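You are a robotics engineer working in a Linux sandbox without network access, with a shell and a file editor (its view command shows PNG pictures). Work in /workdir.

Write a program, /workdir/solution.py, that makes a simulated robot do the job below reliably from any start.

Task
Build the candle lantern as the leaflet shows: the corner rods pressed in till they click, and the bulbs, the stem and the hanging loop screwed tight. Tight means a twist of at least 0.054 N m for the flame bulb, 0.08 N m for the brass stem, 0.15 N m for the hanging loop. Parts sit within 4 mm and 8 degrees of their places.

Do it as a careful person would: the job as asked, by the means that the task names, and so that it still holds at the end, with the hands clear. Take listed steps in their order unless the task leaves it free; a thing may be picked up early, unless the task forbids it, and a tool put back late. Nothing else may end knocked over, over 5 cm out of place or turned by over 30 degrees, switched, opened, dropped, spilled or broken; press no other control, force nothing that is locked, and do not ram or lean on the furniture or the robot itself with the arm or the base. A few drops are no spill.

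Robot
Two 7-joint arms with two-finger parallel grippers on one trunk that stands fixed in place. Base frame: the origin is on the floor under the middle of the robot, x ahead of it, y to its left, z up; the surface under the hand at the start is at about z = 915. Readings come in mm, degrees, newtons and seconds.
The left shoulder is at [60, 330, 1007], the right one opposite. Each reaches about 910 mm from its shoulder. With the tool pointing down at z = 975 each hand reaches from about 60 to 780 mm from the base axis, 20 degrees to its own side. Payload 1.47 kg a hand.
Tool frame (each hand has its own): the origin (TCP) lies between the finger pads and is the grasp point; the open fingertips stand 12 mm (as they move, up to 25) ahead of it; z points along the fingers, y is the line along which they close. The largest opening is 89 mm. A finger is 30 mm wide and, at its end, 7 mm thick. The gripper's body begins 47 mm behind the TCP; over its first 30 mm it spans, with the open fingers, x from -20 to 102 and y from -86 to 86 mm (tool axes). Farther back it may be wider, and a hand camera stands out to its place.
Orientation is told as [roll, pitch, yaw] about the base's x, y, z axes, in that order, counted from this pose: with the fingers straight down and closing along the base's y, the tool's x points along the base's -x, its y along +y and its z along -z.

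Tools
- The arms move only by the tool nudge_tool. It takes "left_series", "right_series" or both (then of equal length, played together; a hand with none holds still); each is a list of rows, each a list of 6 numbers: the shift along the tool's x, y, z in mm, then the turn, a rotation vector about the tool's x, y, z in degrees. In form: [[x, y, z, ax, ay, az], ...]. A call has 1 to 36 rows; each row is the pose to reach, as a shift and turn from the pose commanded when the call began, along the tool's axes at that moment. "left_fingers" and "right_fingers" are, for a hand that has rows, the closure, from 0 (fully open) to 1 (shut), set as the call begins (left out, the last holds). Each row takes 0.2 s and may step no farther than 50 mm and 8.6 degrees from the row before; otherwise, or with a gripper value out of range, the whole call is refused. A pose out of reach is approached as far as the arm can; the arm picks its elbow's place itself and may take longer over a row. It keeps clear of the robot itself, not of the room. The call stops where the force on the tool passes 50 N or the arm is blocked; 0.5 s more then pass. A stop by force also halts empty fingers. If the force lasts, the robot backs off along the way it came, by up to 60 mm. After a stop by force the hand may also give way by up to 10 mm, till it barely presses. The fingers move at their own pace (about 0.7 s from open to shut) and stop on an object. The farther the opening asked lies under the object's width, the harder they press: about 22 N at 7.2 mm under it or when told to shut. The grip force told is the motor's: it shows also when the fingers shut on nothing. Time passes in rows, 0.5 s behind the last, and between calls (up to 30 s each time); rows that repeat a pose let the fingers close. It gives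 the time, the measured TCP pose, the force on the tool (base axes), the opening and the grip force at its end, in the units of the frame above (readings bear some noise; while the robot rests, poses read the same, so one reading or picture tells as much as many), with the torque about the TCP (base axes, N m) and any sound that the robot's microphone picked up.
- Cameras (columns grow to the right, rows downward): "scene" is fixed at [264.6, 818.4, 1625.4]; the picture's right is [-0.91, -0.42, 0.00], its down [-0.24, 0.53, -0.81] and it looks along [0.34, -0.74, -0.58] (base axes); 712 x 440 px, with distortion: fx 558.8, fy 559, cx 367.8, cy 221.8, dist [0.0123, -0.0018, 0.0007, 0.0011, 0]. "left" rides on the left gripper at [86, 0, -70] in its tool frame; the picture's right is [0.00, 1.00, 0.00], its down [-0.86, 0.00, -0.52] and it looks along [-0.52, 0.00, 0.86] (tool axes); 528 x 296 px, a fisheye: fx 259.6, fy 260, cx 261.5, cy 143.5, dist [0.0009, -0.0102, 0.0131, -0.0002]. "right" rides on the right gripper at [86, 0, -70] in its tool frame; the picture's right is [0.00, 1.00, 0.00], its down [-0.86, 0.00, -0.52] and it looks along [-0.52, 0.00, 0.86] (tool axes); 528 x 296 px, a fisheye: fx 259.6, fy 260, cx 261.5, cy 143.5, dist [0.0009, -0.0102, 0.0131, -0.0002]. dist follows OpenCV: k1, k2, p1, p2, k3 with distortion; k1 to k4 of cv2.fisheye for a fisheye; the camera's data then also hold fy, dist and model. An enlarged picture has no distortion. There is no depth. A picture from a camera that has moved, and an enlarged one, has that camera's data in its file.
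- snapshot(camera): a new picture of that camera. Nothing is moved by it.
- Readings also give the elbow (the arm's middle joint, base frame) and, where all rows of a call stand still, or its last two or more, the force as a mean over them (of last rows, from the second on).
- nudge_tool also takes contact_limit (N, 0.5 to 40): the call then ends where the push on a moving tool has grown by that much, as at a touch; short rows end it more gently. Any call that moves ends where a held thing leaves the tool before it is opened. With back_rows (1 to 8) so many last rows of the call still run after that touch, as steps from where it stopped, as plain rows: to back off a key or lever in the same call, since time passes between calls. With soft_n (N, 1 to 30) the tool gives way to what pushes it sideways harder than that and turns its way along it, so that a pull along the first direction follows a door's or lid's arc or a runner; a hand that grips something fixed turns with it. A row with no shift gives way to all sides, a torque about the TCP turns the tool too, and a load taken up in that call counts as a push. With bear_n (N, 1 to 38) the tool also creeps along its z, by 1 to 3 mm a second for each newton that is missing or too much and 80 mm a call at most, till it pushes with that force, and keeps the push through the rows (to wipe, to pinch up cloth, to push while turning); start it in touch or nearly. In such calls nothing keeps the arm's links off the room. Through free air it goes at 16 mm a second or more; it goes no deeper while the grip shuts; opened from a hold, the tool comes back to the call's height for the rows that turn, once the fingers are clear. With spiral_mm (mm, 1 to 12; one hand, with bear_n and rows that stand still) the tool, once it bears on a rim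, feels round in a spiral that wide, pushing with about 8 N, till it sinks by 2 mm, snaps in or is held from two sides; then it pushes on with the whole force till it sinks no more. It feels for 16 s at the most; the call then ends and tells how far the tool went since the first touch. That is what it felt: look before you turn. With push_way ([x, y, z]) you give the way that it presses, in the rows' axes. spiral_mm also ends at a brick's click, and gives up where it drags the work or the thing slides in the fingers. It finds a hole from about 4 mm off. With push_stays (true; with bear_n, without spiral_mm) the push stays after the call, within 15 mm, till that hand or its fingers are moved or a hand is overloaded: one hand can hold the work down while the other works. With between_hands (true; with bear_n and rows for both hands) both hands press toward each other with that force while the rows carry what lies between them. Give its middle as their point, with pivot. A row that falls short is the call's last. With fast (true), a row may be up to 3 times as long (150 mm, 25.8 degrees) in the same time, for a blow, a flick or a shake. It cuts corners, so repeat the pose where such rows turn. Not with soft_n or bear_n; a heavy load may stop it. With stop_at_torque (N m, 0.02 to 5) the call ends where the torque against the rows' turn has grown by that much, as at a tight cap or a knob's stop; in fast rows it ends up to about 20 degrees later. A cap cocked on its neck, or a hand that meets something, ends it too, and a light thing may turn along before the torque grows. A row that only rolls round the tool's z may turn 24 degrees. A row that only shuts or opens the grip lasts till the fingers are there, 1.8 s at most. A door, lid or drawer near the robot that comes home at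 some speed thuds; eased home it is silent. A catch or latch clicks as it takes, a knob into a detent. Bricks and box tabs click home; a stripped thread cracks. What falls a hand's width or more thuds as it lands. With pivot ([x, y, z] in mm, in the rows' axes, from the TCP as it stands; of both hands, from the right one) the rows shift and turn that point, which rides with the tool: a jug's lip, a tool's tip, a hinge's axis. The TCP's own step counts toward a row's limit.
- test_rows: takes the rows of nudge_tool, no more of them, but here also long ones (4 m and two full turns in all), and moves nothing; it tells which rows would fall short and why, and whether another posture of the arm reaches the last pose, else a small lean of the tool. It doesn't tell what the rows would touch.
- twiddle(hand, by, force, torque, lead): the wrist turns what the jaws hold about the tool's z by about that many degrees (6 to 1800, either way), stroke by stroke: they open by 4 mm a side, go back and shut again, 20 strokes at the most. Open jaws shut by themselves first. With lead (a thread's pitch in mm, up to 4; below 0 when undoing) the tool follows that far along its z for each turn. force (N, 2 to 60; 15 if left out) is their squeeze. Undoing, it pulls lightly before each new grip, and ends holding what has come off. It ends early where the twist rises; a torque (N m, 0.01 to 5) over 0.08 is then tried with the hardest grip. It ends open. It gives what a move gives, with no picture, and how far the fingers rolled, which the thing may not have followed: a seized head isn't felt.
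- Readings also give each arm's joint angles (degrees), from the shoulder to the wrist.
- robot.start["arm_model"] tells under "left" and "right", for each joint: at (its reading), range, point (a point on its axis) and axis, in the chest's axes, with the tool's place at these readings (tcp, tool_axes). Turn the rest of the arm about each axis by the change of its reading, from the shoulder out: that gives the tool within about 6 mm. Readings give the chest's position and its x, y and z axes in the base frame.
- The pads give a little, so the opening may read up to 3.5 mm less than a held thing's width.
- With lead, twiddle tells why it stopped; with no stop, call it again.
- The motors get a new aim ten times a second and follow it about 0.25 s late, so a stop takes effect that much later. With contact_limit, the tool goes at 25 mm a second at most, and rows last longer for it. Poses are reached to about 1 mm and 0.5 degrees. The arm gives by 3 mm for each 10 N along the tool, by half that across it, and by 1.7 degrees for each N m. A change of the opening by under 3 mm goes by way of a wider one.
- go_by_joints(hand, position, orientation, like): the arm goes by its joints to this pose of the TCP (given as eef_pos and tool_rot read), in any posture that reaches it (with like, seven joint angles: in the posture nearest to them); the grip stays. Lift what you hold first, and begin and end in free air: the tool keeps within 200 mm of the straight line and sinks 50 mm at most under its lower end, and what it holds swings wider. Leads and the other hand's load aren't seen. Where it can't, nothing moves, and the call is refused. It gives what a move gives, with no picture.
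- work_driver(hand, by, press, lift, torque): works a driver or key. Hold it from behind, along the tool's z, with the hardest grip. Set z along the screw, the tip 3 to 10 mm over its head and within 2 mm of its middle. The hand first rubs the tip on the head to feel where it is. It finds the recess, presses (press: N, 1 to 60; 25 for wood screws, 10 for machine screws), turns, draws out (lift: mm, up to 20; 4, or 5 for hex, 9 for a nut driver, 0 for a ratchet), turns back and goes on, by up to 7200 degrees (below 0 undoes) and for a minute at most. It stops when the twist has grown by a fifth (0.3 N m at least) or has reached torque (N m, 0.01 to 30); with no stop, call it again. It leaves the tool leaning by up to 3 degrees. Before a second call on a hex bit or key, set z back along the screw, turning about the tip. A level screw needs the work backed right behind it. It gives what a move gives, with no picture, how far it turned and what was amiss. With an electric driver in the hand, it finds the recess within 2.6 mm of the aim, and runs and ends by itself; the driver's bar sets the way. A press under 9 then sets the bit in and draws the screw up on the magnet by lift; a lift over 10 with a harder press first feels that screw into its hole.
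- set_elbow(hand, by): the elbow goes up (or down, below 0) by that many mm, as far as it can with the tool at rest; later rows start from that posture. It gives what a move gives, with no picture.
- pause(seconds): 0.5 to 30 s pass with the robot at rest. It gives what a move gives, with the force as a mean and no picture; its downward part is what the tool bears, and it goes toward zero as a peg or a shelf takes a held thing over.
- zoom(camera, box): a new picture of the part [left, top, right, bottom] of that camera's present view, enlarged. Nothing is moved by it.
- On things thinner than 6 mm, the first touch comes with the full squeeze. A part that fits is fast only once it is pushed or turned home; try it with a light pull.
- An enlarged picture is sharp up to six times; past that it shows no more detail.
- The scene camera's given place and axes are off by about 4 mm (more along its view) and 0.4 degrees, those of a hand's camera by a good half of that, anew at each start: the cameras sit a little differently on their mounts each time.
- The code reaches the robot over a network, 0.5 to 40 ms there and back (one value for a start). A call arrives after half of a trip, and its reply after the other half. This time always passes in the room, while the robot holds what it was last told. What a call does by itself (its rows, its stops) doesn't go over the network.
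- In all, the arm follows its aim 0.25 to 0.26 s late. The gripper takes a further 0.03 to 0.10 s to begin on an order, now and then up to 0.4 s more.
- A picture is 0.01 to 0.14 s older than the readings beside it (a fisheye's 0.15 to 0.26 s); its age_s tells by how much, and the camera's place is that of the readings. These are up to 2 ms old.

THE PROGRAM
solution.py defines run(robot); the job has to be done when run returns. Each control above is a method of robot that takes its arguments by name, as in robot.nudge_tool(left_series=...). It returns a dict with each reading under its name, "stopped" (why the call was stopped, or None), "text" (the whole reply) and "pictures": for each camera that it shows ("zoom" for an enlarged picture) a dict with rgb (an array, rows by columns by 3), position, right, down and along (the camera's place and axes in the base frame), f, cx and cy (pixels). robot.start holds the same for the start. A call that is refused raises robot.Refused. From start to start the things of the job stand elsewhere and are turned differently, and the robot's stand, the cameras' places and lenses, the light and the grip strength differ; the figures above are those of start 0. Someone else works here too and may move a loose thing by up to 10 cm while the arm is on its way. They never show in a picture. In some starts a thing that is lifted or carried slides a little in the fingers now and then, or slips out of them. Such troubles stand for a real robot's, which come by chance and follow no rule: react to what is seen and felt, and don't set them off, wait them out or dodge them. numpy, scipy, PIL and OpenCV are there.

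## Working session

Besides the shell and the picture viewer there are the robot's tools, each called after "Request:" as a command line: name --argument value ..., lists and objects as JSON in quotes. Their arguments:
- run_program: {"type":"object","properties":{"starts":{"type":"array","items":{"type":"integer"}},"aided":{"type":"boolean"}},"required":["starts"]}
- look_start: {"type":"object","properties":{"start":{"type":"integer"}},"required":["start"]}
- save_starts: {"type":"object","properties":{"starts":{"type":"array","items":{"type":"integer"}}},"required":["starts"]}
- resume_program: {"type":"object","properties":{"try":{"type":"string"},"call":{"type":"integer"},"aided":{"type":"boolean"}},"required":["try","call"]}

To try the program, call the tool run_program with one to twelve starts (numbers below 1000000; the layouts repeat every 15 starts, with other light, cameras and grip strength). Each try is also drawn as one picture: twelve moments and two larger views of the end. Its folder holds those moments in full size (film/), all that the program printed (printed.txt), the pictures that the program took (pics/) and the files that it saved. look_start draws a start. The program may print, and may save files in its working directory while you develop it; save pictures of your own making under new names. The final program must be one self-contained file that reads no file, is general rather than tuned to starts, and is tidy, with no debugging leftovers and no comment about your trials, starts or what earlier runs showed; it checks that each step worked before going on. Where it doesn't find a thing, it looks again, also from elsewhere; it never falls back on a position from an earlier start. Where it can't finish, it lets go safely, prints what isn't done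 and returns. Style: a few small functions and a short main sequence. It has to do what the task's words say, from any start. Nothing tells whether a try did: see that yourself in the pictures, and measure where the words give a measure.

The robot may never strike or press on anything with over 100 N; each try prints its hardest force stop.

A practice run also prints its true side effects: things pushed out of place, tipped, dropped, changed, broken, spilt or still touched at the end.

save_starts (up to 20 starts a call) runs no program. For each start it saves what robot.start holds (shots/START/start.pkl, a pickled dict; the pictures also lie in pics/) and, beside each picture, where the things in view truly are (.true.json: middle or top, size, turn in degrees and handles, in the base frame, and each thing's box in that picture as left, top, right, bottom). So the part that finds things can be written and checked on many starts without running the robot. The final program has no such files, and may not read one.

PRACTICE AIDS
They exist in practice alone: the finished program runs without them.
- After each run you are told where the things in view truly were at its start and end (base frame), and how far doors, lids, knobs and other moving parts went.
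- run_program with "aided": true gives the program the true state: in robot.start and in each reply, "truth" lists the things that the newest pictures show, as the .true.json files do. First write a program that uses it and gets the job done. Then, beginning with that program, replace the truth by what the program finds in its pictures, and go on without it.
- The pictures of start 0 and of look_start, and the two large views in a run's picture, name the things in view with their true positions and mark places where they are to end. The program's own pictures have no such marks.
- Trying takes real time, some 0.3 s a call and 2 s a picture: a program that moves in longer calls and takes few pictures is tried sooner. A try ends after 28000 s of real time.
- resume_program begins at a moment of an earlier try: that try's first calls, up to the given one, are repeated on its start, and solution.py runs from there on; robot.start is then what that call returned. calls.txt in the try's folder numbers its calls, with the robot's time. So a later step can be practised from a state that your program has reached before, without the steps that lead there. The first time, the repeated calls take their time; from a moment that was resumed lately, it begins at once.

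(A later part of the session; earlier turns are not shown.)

```bash
cd /workdir && cat src/h_pick.py
```

```text
# ---------------------------------------------------------------- taking and placing

@dataclass
class Grasp:
    """How a part is held: its width, the height on it where the pads close, how far the fingertips reach past that,
    the lowest height that they may reach, and the room to each side of the open fingers."""
    width: float
    waist: float
    depth: float
    floor: float = 2.0
    room: float = 8.0


GRASPS = {BASE: Grasp(12, 40, 14), SPACER: Grasp(29, 15, 10), CROSS: Grasp(26, 25, 7, 18, 4.5), SLEEVE: Grasp(22, 32, 12),
          BULB: Grasp(23.5, 26, 9), ROD: Grasp(12, 116, 16), STEM: Grasp(14, 132, 10), TOP: Grasp(28, 57, 4, 53),
          ROSETTE: Grasp(35, 5, 4, 1.0), LOOP: Grasp(6, 33, 11, room=10)}
PECKS = [[(0, 0), *[(radius * np.cos(angle), radius * np.sin(angle)) for angle in np.radians(angles)], (0, 0)]
         for radius, angles in ((1.7, (0, 180, 60, 240, 120, 300)), (1.7, (90, 270, 30, 210, 150, 330)), (3.1, range(0, 360, 30)))]


def grasp_pose(thing, heading, tilt):
    """The tool pose that holds a thing; heading and tilt are counted in the thing's own frame."""
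    def kept_above(floor, pose):
        return shift(z=max(floor - carry(pose, [(-15.5, 0, tip), (15.5, 0, tip)])[:, 2].min(), 0)) @ pose

    grasp, tip = GRASPS[thing.shape], fingertip(GRASPS[thing.shape].width)
    pose = aimed((0, 0, grasp.waist), heading, tilt)
    pose = kept_above(grasp.floor, pose @ shift(np.clip(24 * (thing.pose @ pose)[2, 0], -8, 8), 0, grasp.depth - tip))
    return kept_above(carry(thing.pose, thing.shape.cloud)[:, 2].min() + min(grasp.floor, 2), thing.pose @ pose)


def ways_to_hold(thing):
    """The headings and tilts in which the fingers may close on a thing."""
    if not thing.lying:
        return itertools.product(range(0, 360, thing.shape.period or 15), (0, 6, -6, 12, -12, 20, -20, 28, -28, 36, -36, 45))
    upward = bearing(thing.pose[2, :2])
    return [(upward + turn, sign * tilt) for turn, sign in ((0, -1), (180, 1)) for tilt in (40, 50, 60, 75, 90)]


def ease(hand, pose, opening, lift, relief, own=None):
    """How comfortably a hand works at a pose: mostly the gap that it keeps. Below zero it is at its limit, and at -1 it cannot.
    The fingertips may come close to what the `own` relief shows."""
    slack = min(hand.slack(shift(z=lift) @ pose), hand.slack(pose), norm(hand.wrist(pose) - hand.shoulder) - hand.FOLDED)
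    winding = hand.bearings(pose)[2]
    if slack < 0 or abs(winding) > 155 or pose[2, 2] > 0.1:
        return -1.0
    points = hand.bulk(pose, opening)
    ahead = carry(inv(pose), points)[:, 2] > fingertip(opening) - 30
    gap = min(relief.gap(points), 16) if own is None else min(relief.gap(points), own.gap(points[~ahead]) + 4, 16)
    return min(gap, slack / 7 - 1) if gap < 0 or slack < 7 else 2 + gap + min(slack, 40) / 20 - abs(winding) / 100


def best_seating(hand, shape, grip, seats, lift, reliefs):
    """The handiest tool pose that puts a held shape on one of the seats, in any turn that fits: (ease, pose, seat's number)."""
    goals = [(seat @ spin(z=turn) @ inv(grip), number) for number, seat in enumerate(seats) for turn in range(0, 360, shape.period or 15)]
    return max(((ease(hand, goal, GRASPS[shape].width + 10, lift, *reliefs), goal, number) for goal, number in goals), key=lambda item: item[0])


def plan(bench, things, seats, lift, host=None, obstacles=None):
    """The best way to take one of the things to one of the seats: (merit, hand, thing, heading, tilt). Lying things go first."""
    options, placing = [(-1.0, None, None, 0, 0)], {}
    for thing in things:
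        grasp, others = GRASPS[thing.shape], obstacles or bench.besides(thing)
        at_pick = Relief(others), Relief([thing])
        at_seat = Relief([other for other in others if other is not host]), Relief([host] if host else [])
        for hand, (heading, tilt) in itertools.product(bench.hands, ways_to_hold(thing)):
            pose, way = grasp_pose(thing, heading, tilt), (hand, tilt, thing.lying)
            taking = ease(hand, pose, grasp.width + 2 * grasp.room, 45, *at_pick)
            if taking > 0 and way not in placing:
                placing[way] = best_seating(hand, thing.shape, inv(pose) @ thing.pose, seats, lift, at_seat)[0]
            if taking > 0 and placing[way] > 0:
                merit = 40 - 100 / (2 + taking) - 60 / (2 + placing[way]) - abs(tilt) / 6 - 2 * bool(tilt)
                failures = sum(norm(twist(inv(pose) @ failed)[3:]) < 40 for failed in thing.failed_grasps)
                options.append((max(merit, 0.1) * 0.7 ** failures, hand, thing, heading, tilt))
    return max(options, key=lambda option: option[0] + 25 * bool(option[2] and option[2].lying))


def locate(hand, thing, reach=12.0):
    """Measures a loose thing's pose anew from where the hand is."""
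    others = [other for other in hand.bench.besides(thing) if norm(other.middle - thing.middle) < 250]
    picture = hand.look(thing.middle, thing.shape.radius + reach + 5)
    tipping = 1.5 if thing.shape in (ROD, STEM) else 0
    pose, _ = pin_down(thing.shape, thing.pose, picture, reach, others)
    pose, share = fit(thing.shape, pose, [picture], (3, 3, 0.7 * thing.lying, tipping, tipping, 3), others=others)
    log("locate", thing.shape.name, pose, round(share, 2), pose[:2, 3] - thing.pose[:2, 3], show=(picture, [(thing.shape, pose)]))  #DBG
    if share < 0.45:
        raise Trouble(f"the {thing.shape.name} is not where it was", thing)
    thing.pose = pose


def close_on(hand, thing, goal):
    """Lowers the open fingers to the goal and shuts them; tells whether they hold the thing. For a flat one they feel for the table."""
    grasp = GRASPS[thing.shape]
    past, gentleness = (6, 3) if grasp.floor < 2 else (0, 5)
    above = hand.descend(shift(z=-past) @ goal, force=gentleness, stride=gentleness) - past
    log(" at grasp", round(above, 1), hand.read("ft_force"))  #DBG
    if above > 4.5:
        return False
    hand.settle(shift(z=above + 2.5 if past else max(above - 0.5, 0)) @ goal, 2)
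    hand.grip(max(grasp.width - 10, 0))
    return abs(hand.opening - grasp.width) < 4 and hand.read("grip_force") > 10


def take(bench, things, seats, lift, host=None):
    """Looks at one of the loose things from close by, grips it so that it can go to one of the seats, and lifts it. Gives the hand."""
    merit, hand, thing, heading, tilt = plan(bench, things, seats, lift, host)
    log("plan", things[0].shape.name, round(merit, 1), hand and hand.side, heading, tilt, thing and thing.pose)  #DBG
    if not hand:
        raise Trouble(f"no hand can take the {things[0].shape.name} to its place", things[0])
    grasp = GRASPS[thing.shape]
    opening, planned = grasp.width + 2 * grasp.room, grasp_pose(thing, heading, tilt)
    above = carry(thing.pose, thing.shape.cloud)[:, 2].max() - carry(planned, (0, 0, fingertip(opening)))[2] + 15.5 * abs(planned[2, 0]) + 6
    thing.failed_grasps.append(planned)
    hand.travel(hand.leaned(shift(z=above + 25) @ planned), max(opening, 60))
    locate(hand, thing)
    if not thing.shape.period:
        heading = bearing(thing.pose[:3, :3].T @ planned[:3, :3] @ spin(y=-tilt)[:3, 0])
    goal = grasp_pose(thing, heading, tilt)
    hand.slide(hand.leaned(shift(z=above) @ goal, 4), opening=opening)
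    hand.settle(shift(z=min(above, 45)) @ goal)
    if not close_on(hand, thing, goal):
        log("no grip", hand.opening, hand.read("grip_force"), hand.pose[:3, 3] - goal[:3, 3])  #DBG
        hand.grip(opening)
        raise Trouble(f"the fingers did not close on the {thing.shape.name}")
    grip = inv(hand.pose) @ thing.pose
    log("took", thing.shape.name, hand.side, round(tilt), "o", hand.opening, "g", hand.read("grip_force"), grip[:3, 3])  #DBG
    grip[1, 3] -= carry(grip, (0, 0, grasp.waist))[1]
    hand.load, hand.origin = Thing(thing.shape, grip), thing
    bench.loose.remove(thing)
    thing.failed_grasps.pop()
    hand.lift(45, 12)
    check_load(hand)
    return hand


def holds(hand):
    return hand.read("grip_force") > 5 and hand.opening > GRASPS[hand.load.shape].width - 5


def check_load(hand):
    if not holds(hand):
        raise Trouble(f"the {hand.load.shape.name} slipped out of the fingers")


def measure_load(hand, pictures):
    """Finds how the held thing sits in the fingers now: it may have slid or swung between the pads."""
    def attempt(slide, swings, leeway):
        poses = [moved(shift(*slide * axis) @ held, np.r_[0, 0, 0, angle * axes[:, 1]], waist) for angle in swings]
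        pose = snap(shape, poses, pictures[0], [axis, np.cross(axes[:, 1], axis)], 4 + leeway / 3, 1)
        return fit(shape, pose, pictures, (1 + leeway, 0.3, 1 + leeway, 2.5 if shape is BULB else 0.7, leeway, 0.5), axes, waist)

    shape, axes, held = hand.load.shape, hand.pose[:3, :3], hand.pose @ hand.load.pose
    axis, waist = held[:3, 2], carry(held, (0, 0, GRASPS[shape].waist))
    pose, share = attempt(0, [0], 1)
    slid = max((attempt(slide, np.arange(-12, 12.1, 1.5), 3) for slide in (0, -8, 8, -16, 16, -24, -32)), key=lambda item: item[1])
    if slid[1] > max(share + 0.04, 0.55):
        log(" slid?", round(share, 2), round(slid[1], 2), np.r_[axes.T @ (carry(pose, (0, 0, GRASPS[shape].waist)) - waist), axes.T @ twist(pose @ inv(held))[3:]])  #DBG
        pose, share = slid
    log("load", shape.name, np.r_[axes.T @ (carry(pose, (0, 0, GRASPS[shape].waist)) - waist), axes.T @ twist(pose @ inv(held))[3:]], round(share, 2), show=(pictures[0], [(shape, pose)]))  #DBG
    if share > 0.4:
        hand.load.pose = inv(hand.pose) @ pose


def ensemble(host, things):
    """One shape for a host with the parts that sit on it."""
    parts = [solid.at(thing.seat) for thing in things if thing.host is host for solid in thing.shape.solids]
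    return Shape(host.shape.name, host.shape.solids + parts, host.shape.period)


def locate_host(hand, host, point, pictures):
    """Measures the pose of the lantern's base or cross anew, so that it is most exact at a point of that host.
    The cross can only turn on the base."""
    lantern, load = hand.bench.lantern, [(hand.load.shape, hand.pose @ hand.load.pose)] if hand.load else []
    sight, others = ensemble(host, lantern), [thing for thing in lantern if host not in (thing, thing.host)] + load
    pose, _ = pin_down(sight, host.pose, pictures[0], 7, others)
    pose, share = fit(sight, pose, pictures, (3, 3, 0, 0, 0, 2), others=others)
    if share < 0.35:
        log("no host", sight.name, pose, round(share, 2), show=(pictures[0], [(sight, pose)], others))  #DBG
        raise Trouble(f"the {host.shape.name} is not where it was", host.root)
    gaps = [norm(solid.edges[:, 0] - point, axis=1).min() for solid in sight.solids]
    near, others = Shape("seat", [solid for solid, gap in zip(sight.solids, gaps) if gap < min(gaps) + 22]), [(sight, pose), *others]
    exact = snap(near, [pose], pictures[0], np.eye(3)[:2], 3, 0.5, others)
    exact, local = fit(near, exact, pictures[:1], (2, 2, 0, 0, 0, 0), others=others, spans=(1.6, 1.0, 0.7, 0.5))
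    log("host", sight.name, pose, round(share, 2), twist(inv(host.pose) @ pose)[[0, 1, 5]], "local", (exact - pose)[:2, 3], round(local, 2), show=(pictures[0], [(near, exact)], others))  #DBG
    pose = exact if local > 0.55 else pose
    host.root.pose = shift(*(pose - host.pose)[:3, 3]) @ host.root.pose
    host.pose = pose


def gauge(hand, rim):
    """Feels how far the held loop is from the camera, which sees it edge-on, by resting it beside its hole on the stem's tip."""
    aside = rim @ shift(y=7) @ inv(hand.load.pose)
    hand.settle(shift(z=10) @ aside)
    hand.descend(shift(z=-8) @ aside, 3, 3)
    above, ray = ((hand.pose - aside) @ hand.load.pose)[2, 3], (hand.load.pose - hand.camera)[:3, 3]
    log(" gauge", above, hand.read("ft_force"))  #DBG
    if above > -6:
        hand.load.pose = shift(*ray * above / -(hand.pose[2, :3] @ ray)) @ hand.load.pose
    hand.lift(8, 8)


def line_up(hand, host, seats, entry):
    """Carries the held thing over one of the seats on the host and looks at both. Gives the tool pose that seats it, and the seat."""
    bench, shape = hand.bench, hand.load.shape
    reliefs = Relief(bench.besides(host)), Relief([host])
    comfort, goal, number = best_seating(hand, shape, hand.load.pose, [host.pose @ seat for seat in seats], entry + 8, reliefs)
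    if comfort <= -1:
        raise Trouble(f"the {shape.name} cannot be brought to its place as it is held")
    turned_seat = inv(host.pose) @ goal @ hand.load.pose
    hand.travel(hand.leaned(shift(z=entry + 22) @ goal, 4))
    check_load(hand)
    held, mouth = hand.pose @ hand.load.pose, carry(turned_seat, (0, 0, entry))
    pictures = [hand.look(carry(held, shape.middle), shape.radius + 12), hand.look(carry(host.pose, mouth), host.shape.radius * 0.85)]
    if shape in (ROD, STEM):
        pictures.append(hand.look(held[:3, 3], 40))
    measure_load(hand, pictures if shape in (ROD, STEM) else pictures[:1])
    locate_host(hand, host, mouth, pictures[1:] + pictures[:1])
    target = host.pose @ turned_seat
    if not shape.period:
        target = target @ spin(z=bearing((inv(target) @ hand.pose @ hand.load.pose)[:3, 0]))
    if shape is LOOP:
        gauge(hand, target @ shift(z=entry))
    return target @ inv(hand.load.pose), seats[number]


def lower(hand, goal, entry, feel):
    """Lowers the held thing toward its seat and presses it home; gives how far short of the seat it stays.
    With `feel` it feels round for the way in where it lands on a rim."""
    def short():
        return ((hand.pose - goal) @ hand.load.pose)[2, 3]

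    def press_on():
        while (before := short()) > 1.5 and holds(hand):
            hand.press(12 if entry > 10 else 7, min(int(before / 3) + 5, 36), soft_n=2)
            log(" bear", ((hand.pose - goal) @ hand.load.pose)[:3, 3], hand.read("ft_force"))  #DBG
            if short() > before - 1.5:
                break

    hand.settle(shift(z=entry + 3) @ goal, 5)
    hand.descend(shift(z=-3) @ goal)
    log(" down", ((hand.pose - goal) @ hand.load.pose)[:3, 3], hand.read("ft_force"))  #DBG
    press_on()
    if feel and short() > entry - 5 and holds(hand):
        hand.press(12, 3, spiral_mm=4)
        log(" spiral", ((hand.pose - goal) @ hand.load.pose)[:3, 3], hand.read("ft_force"))  #DBG
        press_on()
    check_load(hand)
    return short()


def insert(hand, goal, entry, pecks):
    """Puts the held thing on its seat, trying a little to each side where it does not go in; tells whether it did."""
    highest, clicks = 0.0, hand.bench.clicks
    for x, y in pecks:
        log(" peck", x, y) if x or y else None  #DBG
        short = lower(hand, shift(x, y) @ goal, entry, feel=entry > 10 and not (x or y))
        if short < min(3.0, 0.4 * entry) or short < min(highest - 3, 5) or hand.bench.clicks > clicks:
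            return True
        highest = max(highest, short)
        hand.lift(max(entry - short, 0) + 11, 12)
    return False


def let_go(hand):
    """Opens the fingers and draws the hand back."""
    width, hand.load = GRASPS[hand.load.shape].width, None
    hand.grip(width + 10)
    hand.lift(50)


def set_down(hand, pose):
    """Puts the held thing at a pose on the table, or back into its rack."""
    bench, thing = hand.bench, hand.origin
    comfort, goal, _ = best_seating(hand, thing.shape, hand.load.pose, [pose], 45, [Relief(bench.things)])
    goal = goal if comfort > -1 else pose @ inv(hand.load.pose)
    hand.travel(hand.leaned(shift(z=45) @ goal, 4))
    check_load(hand)
    if thing.shape in (ROD, STEM) and lean(pose) < 30:
        landed = any(insert(hand, goal, 31, pecks) for pecks in PECKS)
    else:
        hand.settle(shift(z=15) @ goal)
        landed = hand.descend(shift(z=-6) @ goal, np.clip(4 - hand.read("ft_force")[2], 4, 20), 4) < 13
    if not landed:
        raise Trouble(f"the {thing.shape.name} met something where it was to be put down")
    log("set down", thing.shape.name, hand.pose @ hand.load.pose, hand.read("ft_force"))  #DBG
    thing.pose = goal @ hand.load.pose
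    bench.loose.append(thing)
    let_go(hand)


def move(bench, thing, site):
    """Moves a loose thing to another place on the table."""
    hand = take(bench, [thing], [site], 45)
    set_down(hand, site)
    locate(hand, thing)
```

```bash
cd /workdir && cat src/i_steps.py
```

```text
# ---------------------------------------------------------------- screwing

@dataclass
class Thread:
    """How far a part sinks and turns till it is tight, the twist that it needs and gets (N m), and the height of the TCP on it."""
    sink: float
    angle: float
    needs: float
    gets: float
    height: float


def come_over(bench, thing, height, opening):
    """Brings an upright hand round a part of the lantern, its TCP at a height on the part's axis. Gives the hand."""
    def goal():
        point = carry(thing.pose, (0, 0, height))
        azimuth = bearing(point - hand.shoulder)
        return aimed(point, azimuth + (wrap(bearing(thing.pose[:3, 0]) - azimuth - 10, 180) + 10 if thing.shape is LOOP else 0))

    point = carry(thing.pose, (0, 0, height + 25))
    hand = max(bench.hands, key=lambda hand: min(hand.slack(aimed(point, 0)), 30) + 5 * (hand is bench.at_work))
    clear = thing.shape.high[2] - height + fingertip(opening) + 5
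    hand.travel(hand.leaned(shift(z=clear + 10) @ goal(), 4), opening)
    locate_host(hand, thing.host, thing.seat[:3, 3], [hand.look(thing.middle, 0.85 * thing.host.shape.radius)])
    hand.settle(hand.leaned(shift(z=clear) @ goal(), 4))
    if hand.descend(goal()) > 4:
        raise Trouble(f"the fingers met something beside the {thing.shape.name}")
    hand.settle(goal())
    return hand


def twiddle(hand, thread):
    """Screws a round part in; gives the angle turned, and whether it ended tight."""
    turned = 0.0
    for _ in range(4):
        text = hand.act("twiddle", by=thread.angle + 200, force=15, torque=thread.gets, lead=min(360 * thread.sink / thread.angle, 4))["text"]
        turned += sum(abs(float(angle)) for angle in re.findall(r"fingers rolled: (-?[\d.]+)", text))
        slipped = re.search(r"slip, at about ([\d.]+)", text)
        if "stopped:" in text:
            return turned, "rose to the torque" in text or bool(slipped and float(slipped[1]) > 1.2 * thread.needs)
    return turned, False


def cinch(hand, torque):
    """Turns on in steps, as far as the wrist can, till the twist is reached as the mean of some readings; tells whether it was."""
    for _ in range(30):
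        held = np.mean([hand.bench.call("pause", seconds=0.5)[f"{hand.side}_moment"][2] for _ in range(8)])
        log("  twist", round(held, 3), hand.pose, hand.opening, hand.read("ft_force"))  #DBG
        if held > torque or hand.bearings(hand.pose)[2] < -120:
            break
        hand.slide(hand.aim @ spin(z=np.clip((torque - held) / 0.005, 4, 20)))
    return held > torque


def wind(hand, thread):
    """Screws a flat part in by half turns, the fingers opening wide between them; gives the angle turned, and whether it ended tight."""
    def roll(angle, step, **options):
        return hand.follow([hand.aim @ spin(z=part) for part in np.linspace(0, angle, int(abs(angle) / step) + 2)[1:]], **options)

    start, turned, tight = hand.aim[:3, 3], 0.0, False
    for _ in range(18):
        hand.grip(0)
        if hand.opening < 3:
            break
        winding = hand.bearings(hand.pose)[2]
        stop = roll(winding + 80, 5.5, stop_at_torque=0.1)
        log("stroke", stop and stop[:60], round(turned), hand.pose, hand.read("ft_force"), hand.read("moment"))  #DBG
        tight = bool(stop) and cinch(hand, thread.gets)
        turned += winding - hand.bearings(hand.pose)[2]
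        if tight:
            break
        hand.grip(50)
        roll(-180, 20)
        hand.settle(aimed(start - UP * thread.sink * turned / thread.angle, bearing(hand.pose[:3, 0])))
    hand.grip(50)
    return turned, tight


def tighten(bench, thing, thread, progress):
    """Screws a part that stands in its thread tight. `progress` lists the angles that it has been turned by."""
    hand = come_over(bench, thing, thread.height, 50 if thing.shape is LOOP else GRASPS[thing.shape].width + 16)
    turned, tight = (wind if thing.shape is LOOP else twiddle)(hand, thread)
    progress.append(turned)
    thing.seat = thing.seat @ spin(z=-turned)
    log("tight", thing.shape.name, tight, progress)  #DBG
    if tight and sum(progress) < 0.5 * thread.angle and thing.shape is not LOOP:
        hand.act("twiddle", by=-sum(progress) - 30, force=15, torque=2 * thread.gets, lead=-360 * thread.sink / thread.angle)
        progress.clear()
        raise Trouble(f"the {thing.shape.name} jammed in its thread")
    if not tight:
        raise Trouble(f"the {thing.shape.name} did not come tight")
    thing.seat = thing.seat @ shift(z=-thread.sink)
    hand.lift(55)


# ---------------------------------------------------------------- the steps

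@dataclass
class Step:
    """A step of the leaflet: the part, what it goes on, its seats there, how deep it goes in, and its thread if it has one."""
    shape: Shape
    host: Shape
    seats: list
    entry: float
    thread: Thread = None


def raised(places, height):
    return [place @ shift(z=height) for place in places]


CANDLE_STEPS = [Step(SPACER, BASE, [shift(z=9)], 62), Step(CROSS, BASE, [shift(z=31)], 40), Step(SLEEVE, CROSS, raised(SOCKETS, 15), 45),
                Step(BULB, CROSS, raised(SOCKETS, 55.2), 5, Thread(6, 880, 0.054, 0.1, 40))]
CAGE_STEPS = [Step(ROD, BASE, raised(CORNERS, 14.7), 16), Step(STEM, BASE, [shift(z=63.8)], 7, Thread(3.8, 1450, 0.08, 0.12, 147)),
              Step(TOP, BASE, [shift(z=165.8)], 38)]
CROWN_STEPS = [Step(ROSETTE, BASE, [shift(z=226)], 18), Step(LOOP, BASE, [shift(z=238)], 5.8, Thread(4.3, 1550, 0.15, 0.21, 46))]


def free_sites(bench, thing, cost, gap, step):
    """The thing's pose, as it stands or lies, at the places where it keeps a gap from all others: cheapest first, turned in steps."""
    relief, cloud = Relief(bench.besides(thing)), carry(thing.pose, thing.shape.cloud)
    layer = relief.layers[Relief.GAPS.index(gap)]
    here = np.r_[thing.middle[:2], cloud[:, 2].min()]
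    within = 180 if thing.lying else thing.shape.period / 2
    turns = [spin(z=angle) @ shift(*-here) for angle in sorted(np.arange(-within, within, step), key=abs) or [0]]
    places = [np.array([x, y, TABLE]) for x, y in itertools.product(range(350, 640, 5), range(-250, 400, 5))]
    for place in sorted(places, key=lambda place: cost(place) + 0.1 * norm(place - here)):
        for turn in turns:
            points = carry(shift(*place) @ turn, cloud[::3])
            if points[:, 0].min() > 310 and layer[relief.cells(points)].max() < TABLE:
                yield shift(*place) @ turn @ thing.pose
    raise Trouble(f"there is no free place for the {thing.shape.name}")


def spans(bench, place):
    """How far a place is from the left and from the right shoulder."""
    return [norm((place - hand.shoulder)[:2]) for hand in bench.hands]


def place_base(bench):
    """Sets the base where an upright hand can reach the top of the finished lantern."""
    def cost(place):
        left, right = spans(bench, place)
        return 3 * max(min(left, right) - 520, 0) + max(right - 560, 0) + 0.5 * max(left - 560, 0)

    base = bench.stock(BASE)[0]
    if min(spans(bench, base.pose[:3, 3])) > 530:
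        move(bench, base, next(free_sites(bench, base, cost, 12, 9)))
    base.pose = frame((*base.pose[:2, 3], TABLE), bearing(base.pose[:3, 0]) * UP)
    bench.loose.remove(base)
    bench.lantern.append(base)


def relocate(bench, thing, merit, least, enough):
    """Moves a part to a place near the shoulders and away from the lantern, if one has more than the least merit."""
    def cost(place):
        return 3 * max(240 - norm(place - bench.lantern[0].middle), 0) + max(min(spans(bench, place)) - 480, 0)

    best, sites = None, []
    for site in free_sites(bench, thing, cost, 30, 45):
        if all(norm(twist(inv(site) @ other)) > 40 for other in sites):
            sites.append(site)
            if (gain := min(merit(site), plan(bench, [thing], [site], 45)[0])) > least + 2:
                least, best = gain, site
            if least > max(enough, 20) or len(sites) == 16:
                break
    if best is not None:
        move(bench, thing, best)


def make_way(bench, thing):
    """Moves the loose neighbours away that keep the fingers from a part."""
    def merit(*ignored):
        return plan(bench, [thing], [thing.pose], 45, obstacles=bench.besides(thing, *ignored))[0]

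    cloud = carry(shift(z=3) @ thing.pose, thing.shape.cloud)
    gaps = {other: Relief([other]).gap(cloud) for other in bench.loose if other is not thing and other.shape not in (ROD, STEM)}
    neighbours = sorted((other for other in gaps if gaps[other] < 30), key=gaps.get)
    for other in neighbours:
        if merit() < 12 < merit(*neighbours):
            relocate(bench, other, lambda site: 30, 0, 20)


def make_handy(bench, thing, step, obstacles, enough):
    """Moves a part to a better place where the way from its place to its seat has not enough merit among the obstacles."""
    def merit(pose):
        return plan(bench, [Thing(thing.shape, pose)], seats, step.entry + 8, host, obstacles)[0]

    host = bench.built(step.host)[0]
    seats = [host.pose @ seat for seat in free_seats(bench, step)]
    log("room", thing.shape.name, round(merit(thing.pose), 1), norm(thing.middle - host.middle))  #DBG
    if (now := merit(thing.pose)) < enough:
        relocate(bench, thing, merit, now, enough)


def make_room(bench):
    """Moves the parts that go on last, if the cage would keep the hands from them."""
    cage = [Thing(step.shape, bench.lantern[0].pose @ seat) for step in CAGE_STEPS for seat in step.seats]
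    for step in CROWN_STEPS:
        for thing in bench.stock(step.shape):
            make_handy(bench, thing, step, bench.fixtures + bench.lantern + cage, 26.5)


def click_home(hand, clicks):
    """Presses a rod till it has been heard to click; tells whether it has."""
    for force in (12, 15, 18):
        if hand.bench.clicks == clicks:
            hand.press(force, 6, soft_n=2)
    return hand.bench.clicks > clicks


def seat_load(hand, host, seats, entry):
    """Puts the held part on one of the seats, looking anew where it does not go in; gives that seat."""
    clicks = hand.bench.clicks
    for pecks in PECKS:
        goal, seat = line_up(hand, host, seats, entry)
        if insert(hand, goal, entry, pecks) and (hand.load.shape is not ROD or click_home(hand, clicks)):
            return seat
        hand.lift(entry + 8)
    raise Trouble(f"the {hand.load.shape.name} did not go into its place")


def seen_in_place(bench, thing):
    """Whether a part is seen on its seat, from where the hand is or else from two other sides."""
    hand, others, radius = bench.at_work, bench.besides(thing), thing.shape.radius + 30
    for winding in (None, 70, -70):
        picture = hand.look(thing.middle, radius) if winding is None else hand.view(thing.middle, radius, winding, 0, 200)
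        pose = snap(thing.shape, [thing.pose], picture, np.eye(3)[:2], 4, 1, others)
        pose, share = fit(thing.shape, pose, [picture], (2, 2, 2, 2, 2, 3), others=others)
        log("check", thing.shape.name, twist(inv(thing.pose) @ pose), round(share, 2), show=(picture, [(thing.shape, pose)], others))  #DBG
        if share > 0.5:
            return True
    return False


def free_seats(bench, step):
    return [seat for seat in step.seats if all(norm((seat - thing.seat)[:2, 3]) > 10 for thing in bench.built(step.shape))]


def add_part(bench, step):
    """Puts one part of a step on a free seat; gives it as built in."""
    host, seats, parts = bench.built(step.host)[0], free_seats(bench, step), supply(bench, step.shape)
    for thing in [thing for thing in parts if thing.lying or len(parts) == 1]:
        make_way(bench, thing)
        make_handy(bench, thing, step, bench.besides(thing), 19 if thing.lying else 0)
    hand = take(bench, supply(bench, step.shape), [host.pose @ seat for seat in seats], step.entry + 8, host)
    seat = seat_load(hand, host, seats, step.entry)
    turn = bearing((inv(host.pose @ seat) @ hand.pose @ hand.load.pose)[:3, 0]) if step.shape is LOOP else 0
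    thing = Thing(step.shape, host.pose @ seat @ spin(z=turn), host)
    bench.lantern.append(thing)
    let_go(hand)
    if not seen_in_place(bench, thing):
        fallen = Thing(thing.shape, thing.pose)
        if search(bench, fallen):
            bench.lantern.remove(thing)
            bench.loose.append(fallen)
            raise Trouble(f"the {thing.shape.name} fell off the lantern")
        print(f"The {thing.shape.name} was felt to go into its place, but could not be seen there.")
    return thing


def square_cross(bench):
    """Turns the cross, which has some play on its post, back to the middle of that play."""
    base, cross = bench.lantern[0], bench.built(CROSS)[0]
    for _ in range(3):
        hand = bench.at_work
        picture = hand.view(cross.middle, 100, 0, 0, 260)
        for host in (base, cross):
            locate_host(hand, host, host.shape.high * UP, [picture])
        skew = bearing(cross.seat[:3, 0])
        log("skew", round(skew, 1))  #DBG
        if abs(skew) < 2:
            return
        hand = come_over(bench, min(bench.built(BULB), key=lambda bulb: min(spans(bench, bulb.middle))), 40, 40)
        hand.grip(GRASPS[BULB].width - 4)
        hand.settle(moved(hand.pose, np.array([0, 0, 0, 0, 0, -skew]), cross.middle))
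        hand.grip(40)
        hand.lift(55)


def empty_hands(bench):
    """Puts back what a hand still holds, counts what it lost as lying where it was taken, and draws the hand up."""
    for hand in bench.hands:
        if hand.load and holds(hand):
            set_down(hand, hand.origin.pose)
        elif hand.load:
            bench.loose.append(hand.origin)
            hand.load = None
        elif hand.read("grip_force") > 5:
            hand.grip(hand.opening + 16)
    if bench.at_work and bench.at_work.pose[2, 3] < TABLE + 320:
        bench.at_work.lift(50)


def persist(bench, action, *arguments):
    """Does something; after any trouble it frees the hands, looks for what is missing and tries again."""
    trouble = None
    for _ in range(6):
        try:
            if trouble:
                print(f"Trying again: {trouble}.")
                empty_hands(bench)
                if trouble.missing and not search(bench, trouble.missing) and trouble.missing.shape in SMALL_PARTS:
                    bench.loose.remove(trouble.missing)
            return action(bench, *arguments)
        except Trouble as latest:
            log("TROUBLE", latest)  #DBG
            trouble = latest
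    raise trouble


def carry_out(bench, steps, to_do):
    for step in steps:
        for _ in step.seats:
            thing = persist(bench, add_part, step)
            if step.thread:
                persist(bench, tighten, thing, step.thread, [])
            to_do.remove(step.shape.name)


def retire(bench):
    """Lets go safely and takes both hands away."""
    empty_hands(bench)
    for hand in sorted(bench.hands, key=lambda hand: hand is not bench.at_work):
        hand.park()


def run(robot):
    bench = Bench(robot)
    to_do = [step.shape.name for step in CANDLE_STEPS + CAGE_STEPS + CROWN_STEPS for _ in step.seats]
    try:
        persist(bench, take_stock)
        persist(bench, place_base)
        persist(bench, make_room)
        carry_out(bench, CANDLE_STEPS, to_do)
        persist(bench, square_cross)
        for step in CROWN_STEPS:
            persist(bench, supply, step.shape)
        persist(bench, make_room)
        carry_out(bench, CAGE_STEPS + CROWN_STEPS, to_do)
        print("The lantern is built.")
    except Trouble as trouble:
        print(f"Gave up: {trouble}. Not done: {', '.join(to_do)}.")
    try:
        persist(bench, retire)
    except Trouble as trouble:
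        print(f"The hands are not clear: {trouble}.")
```

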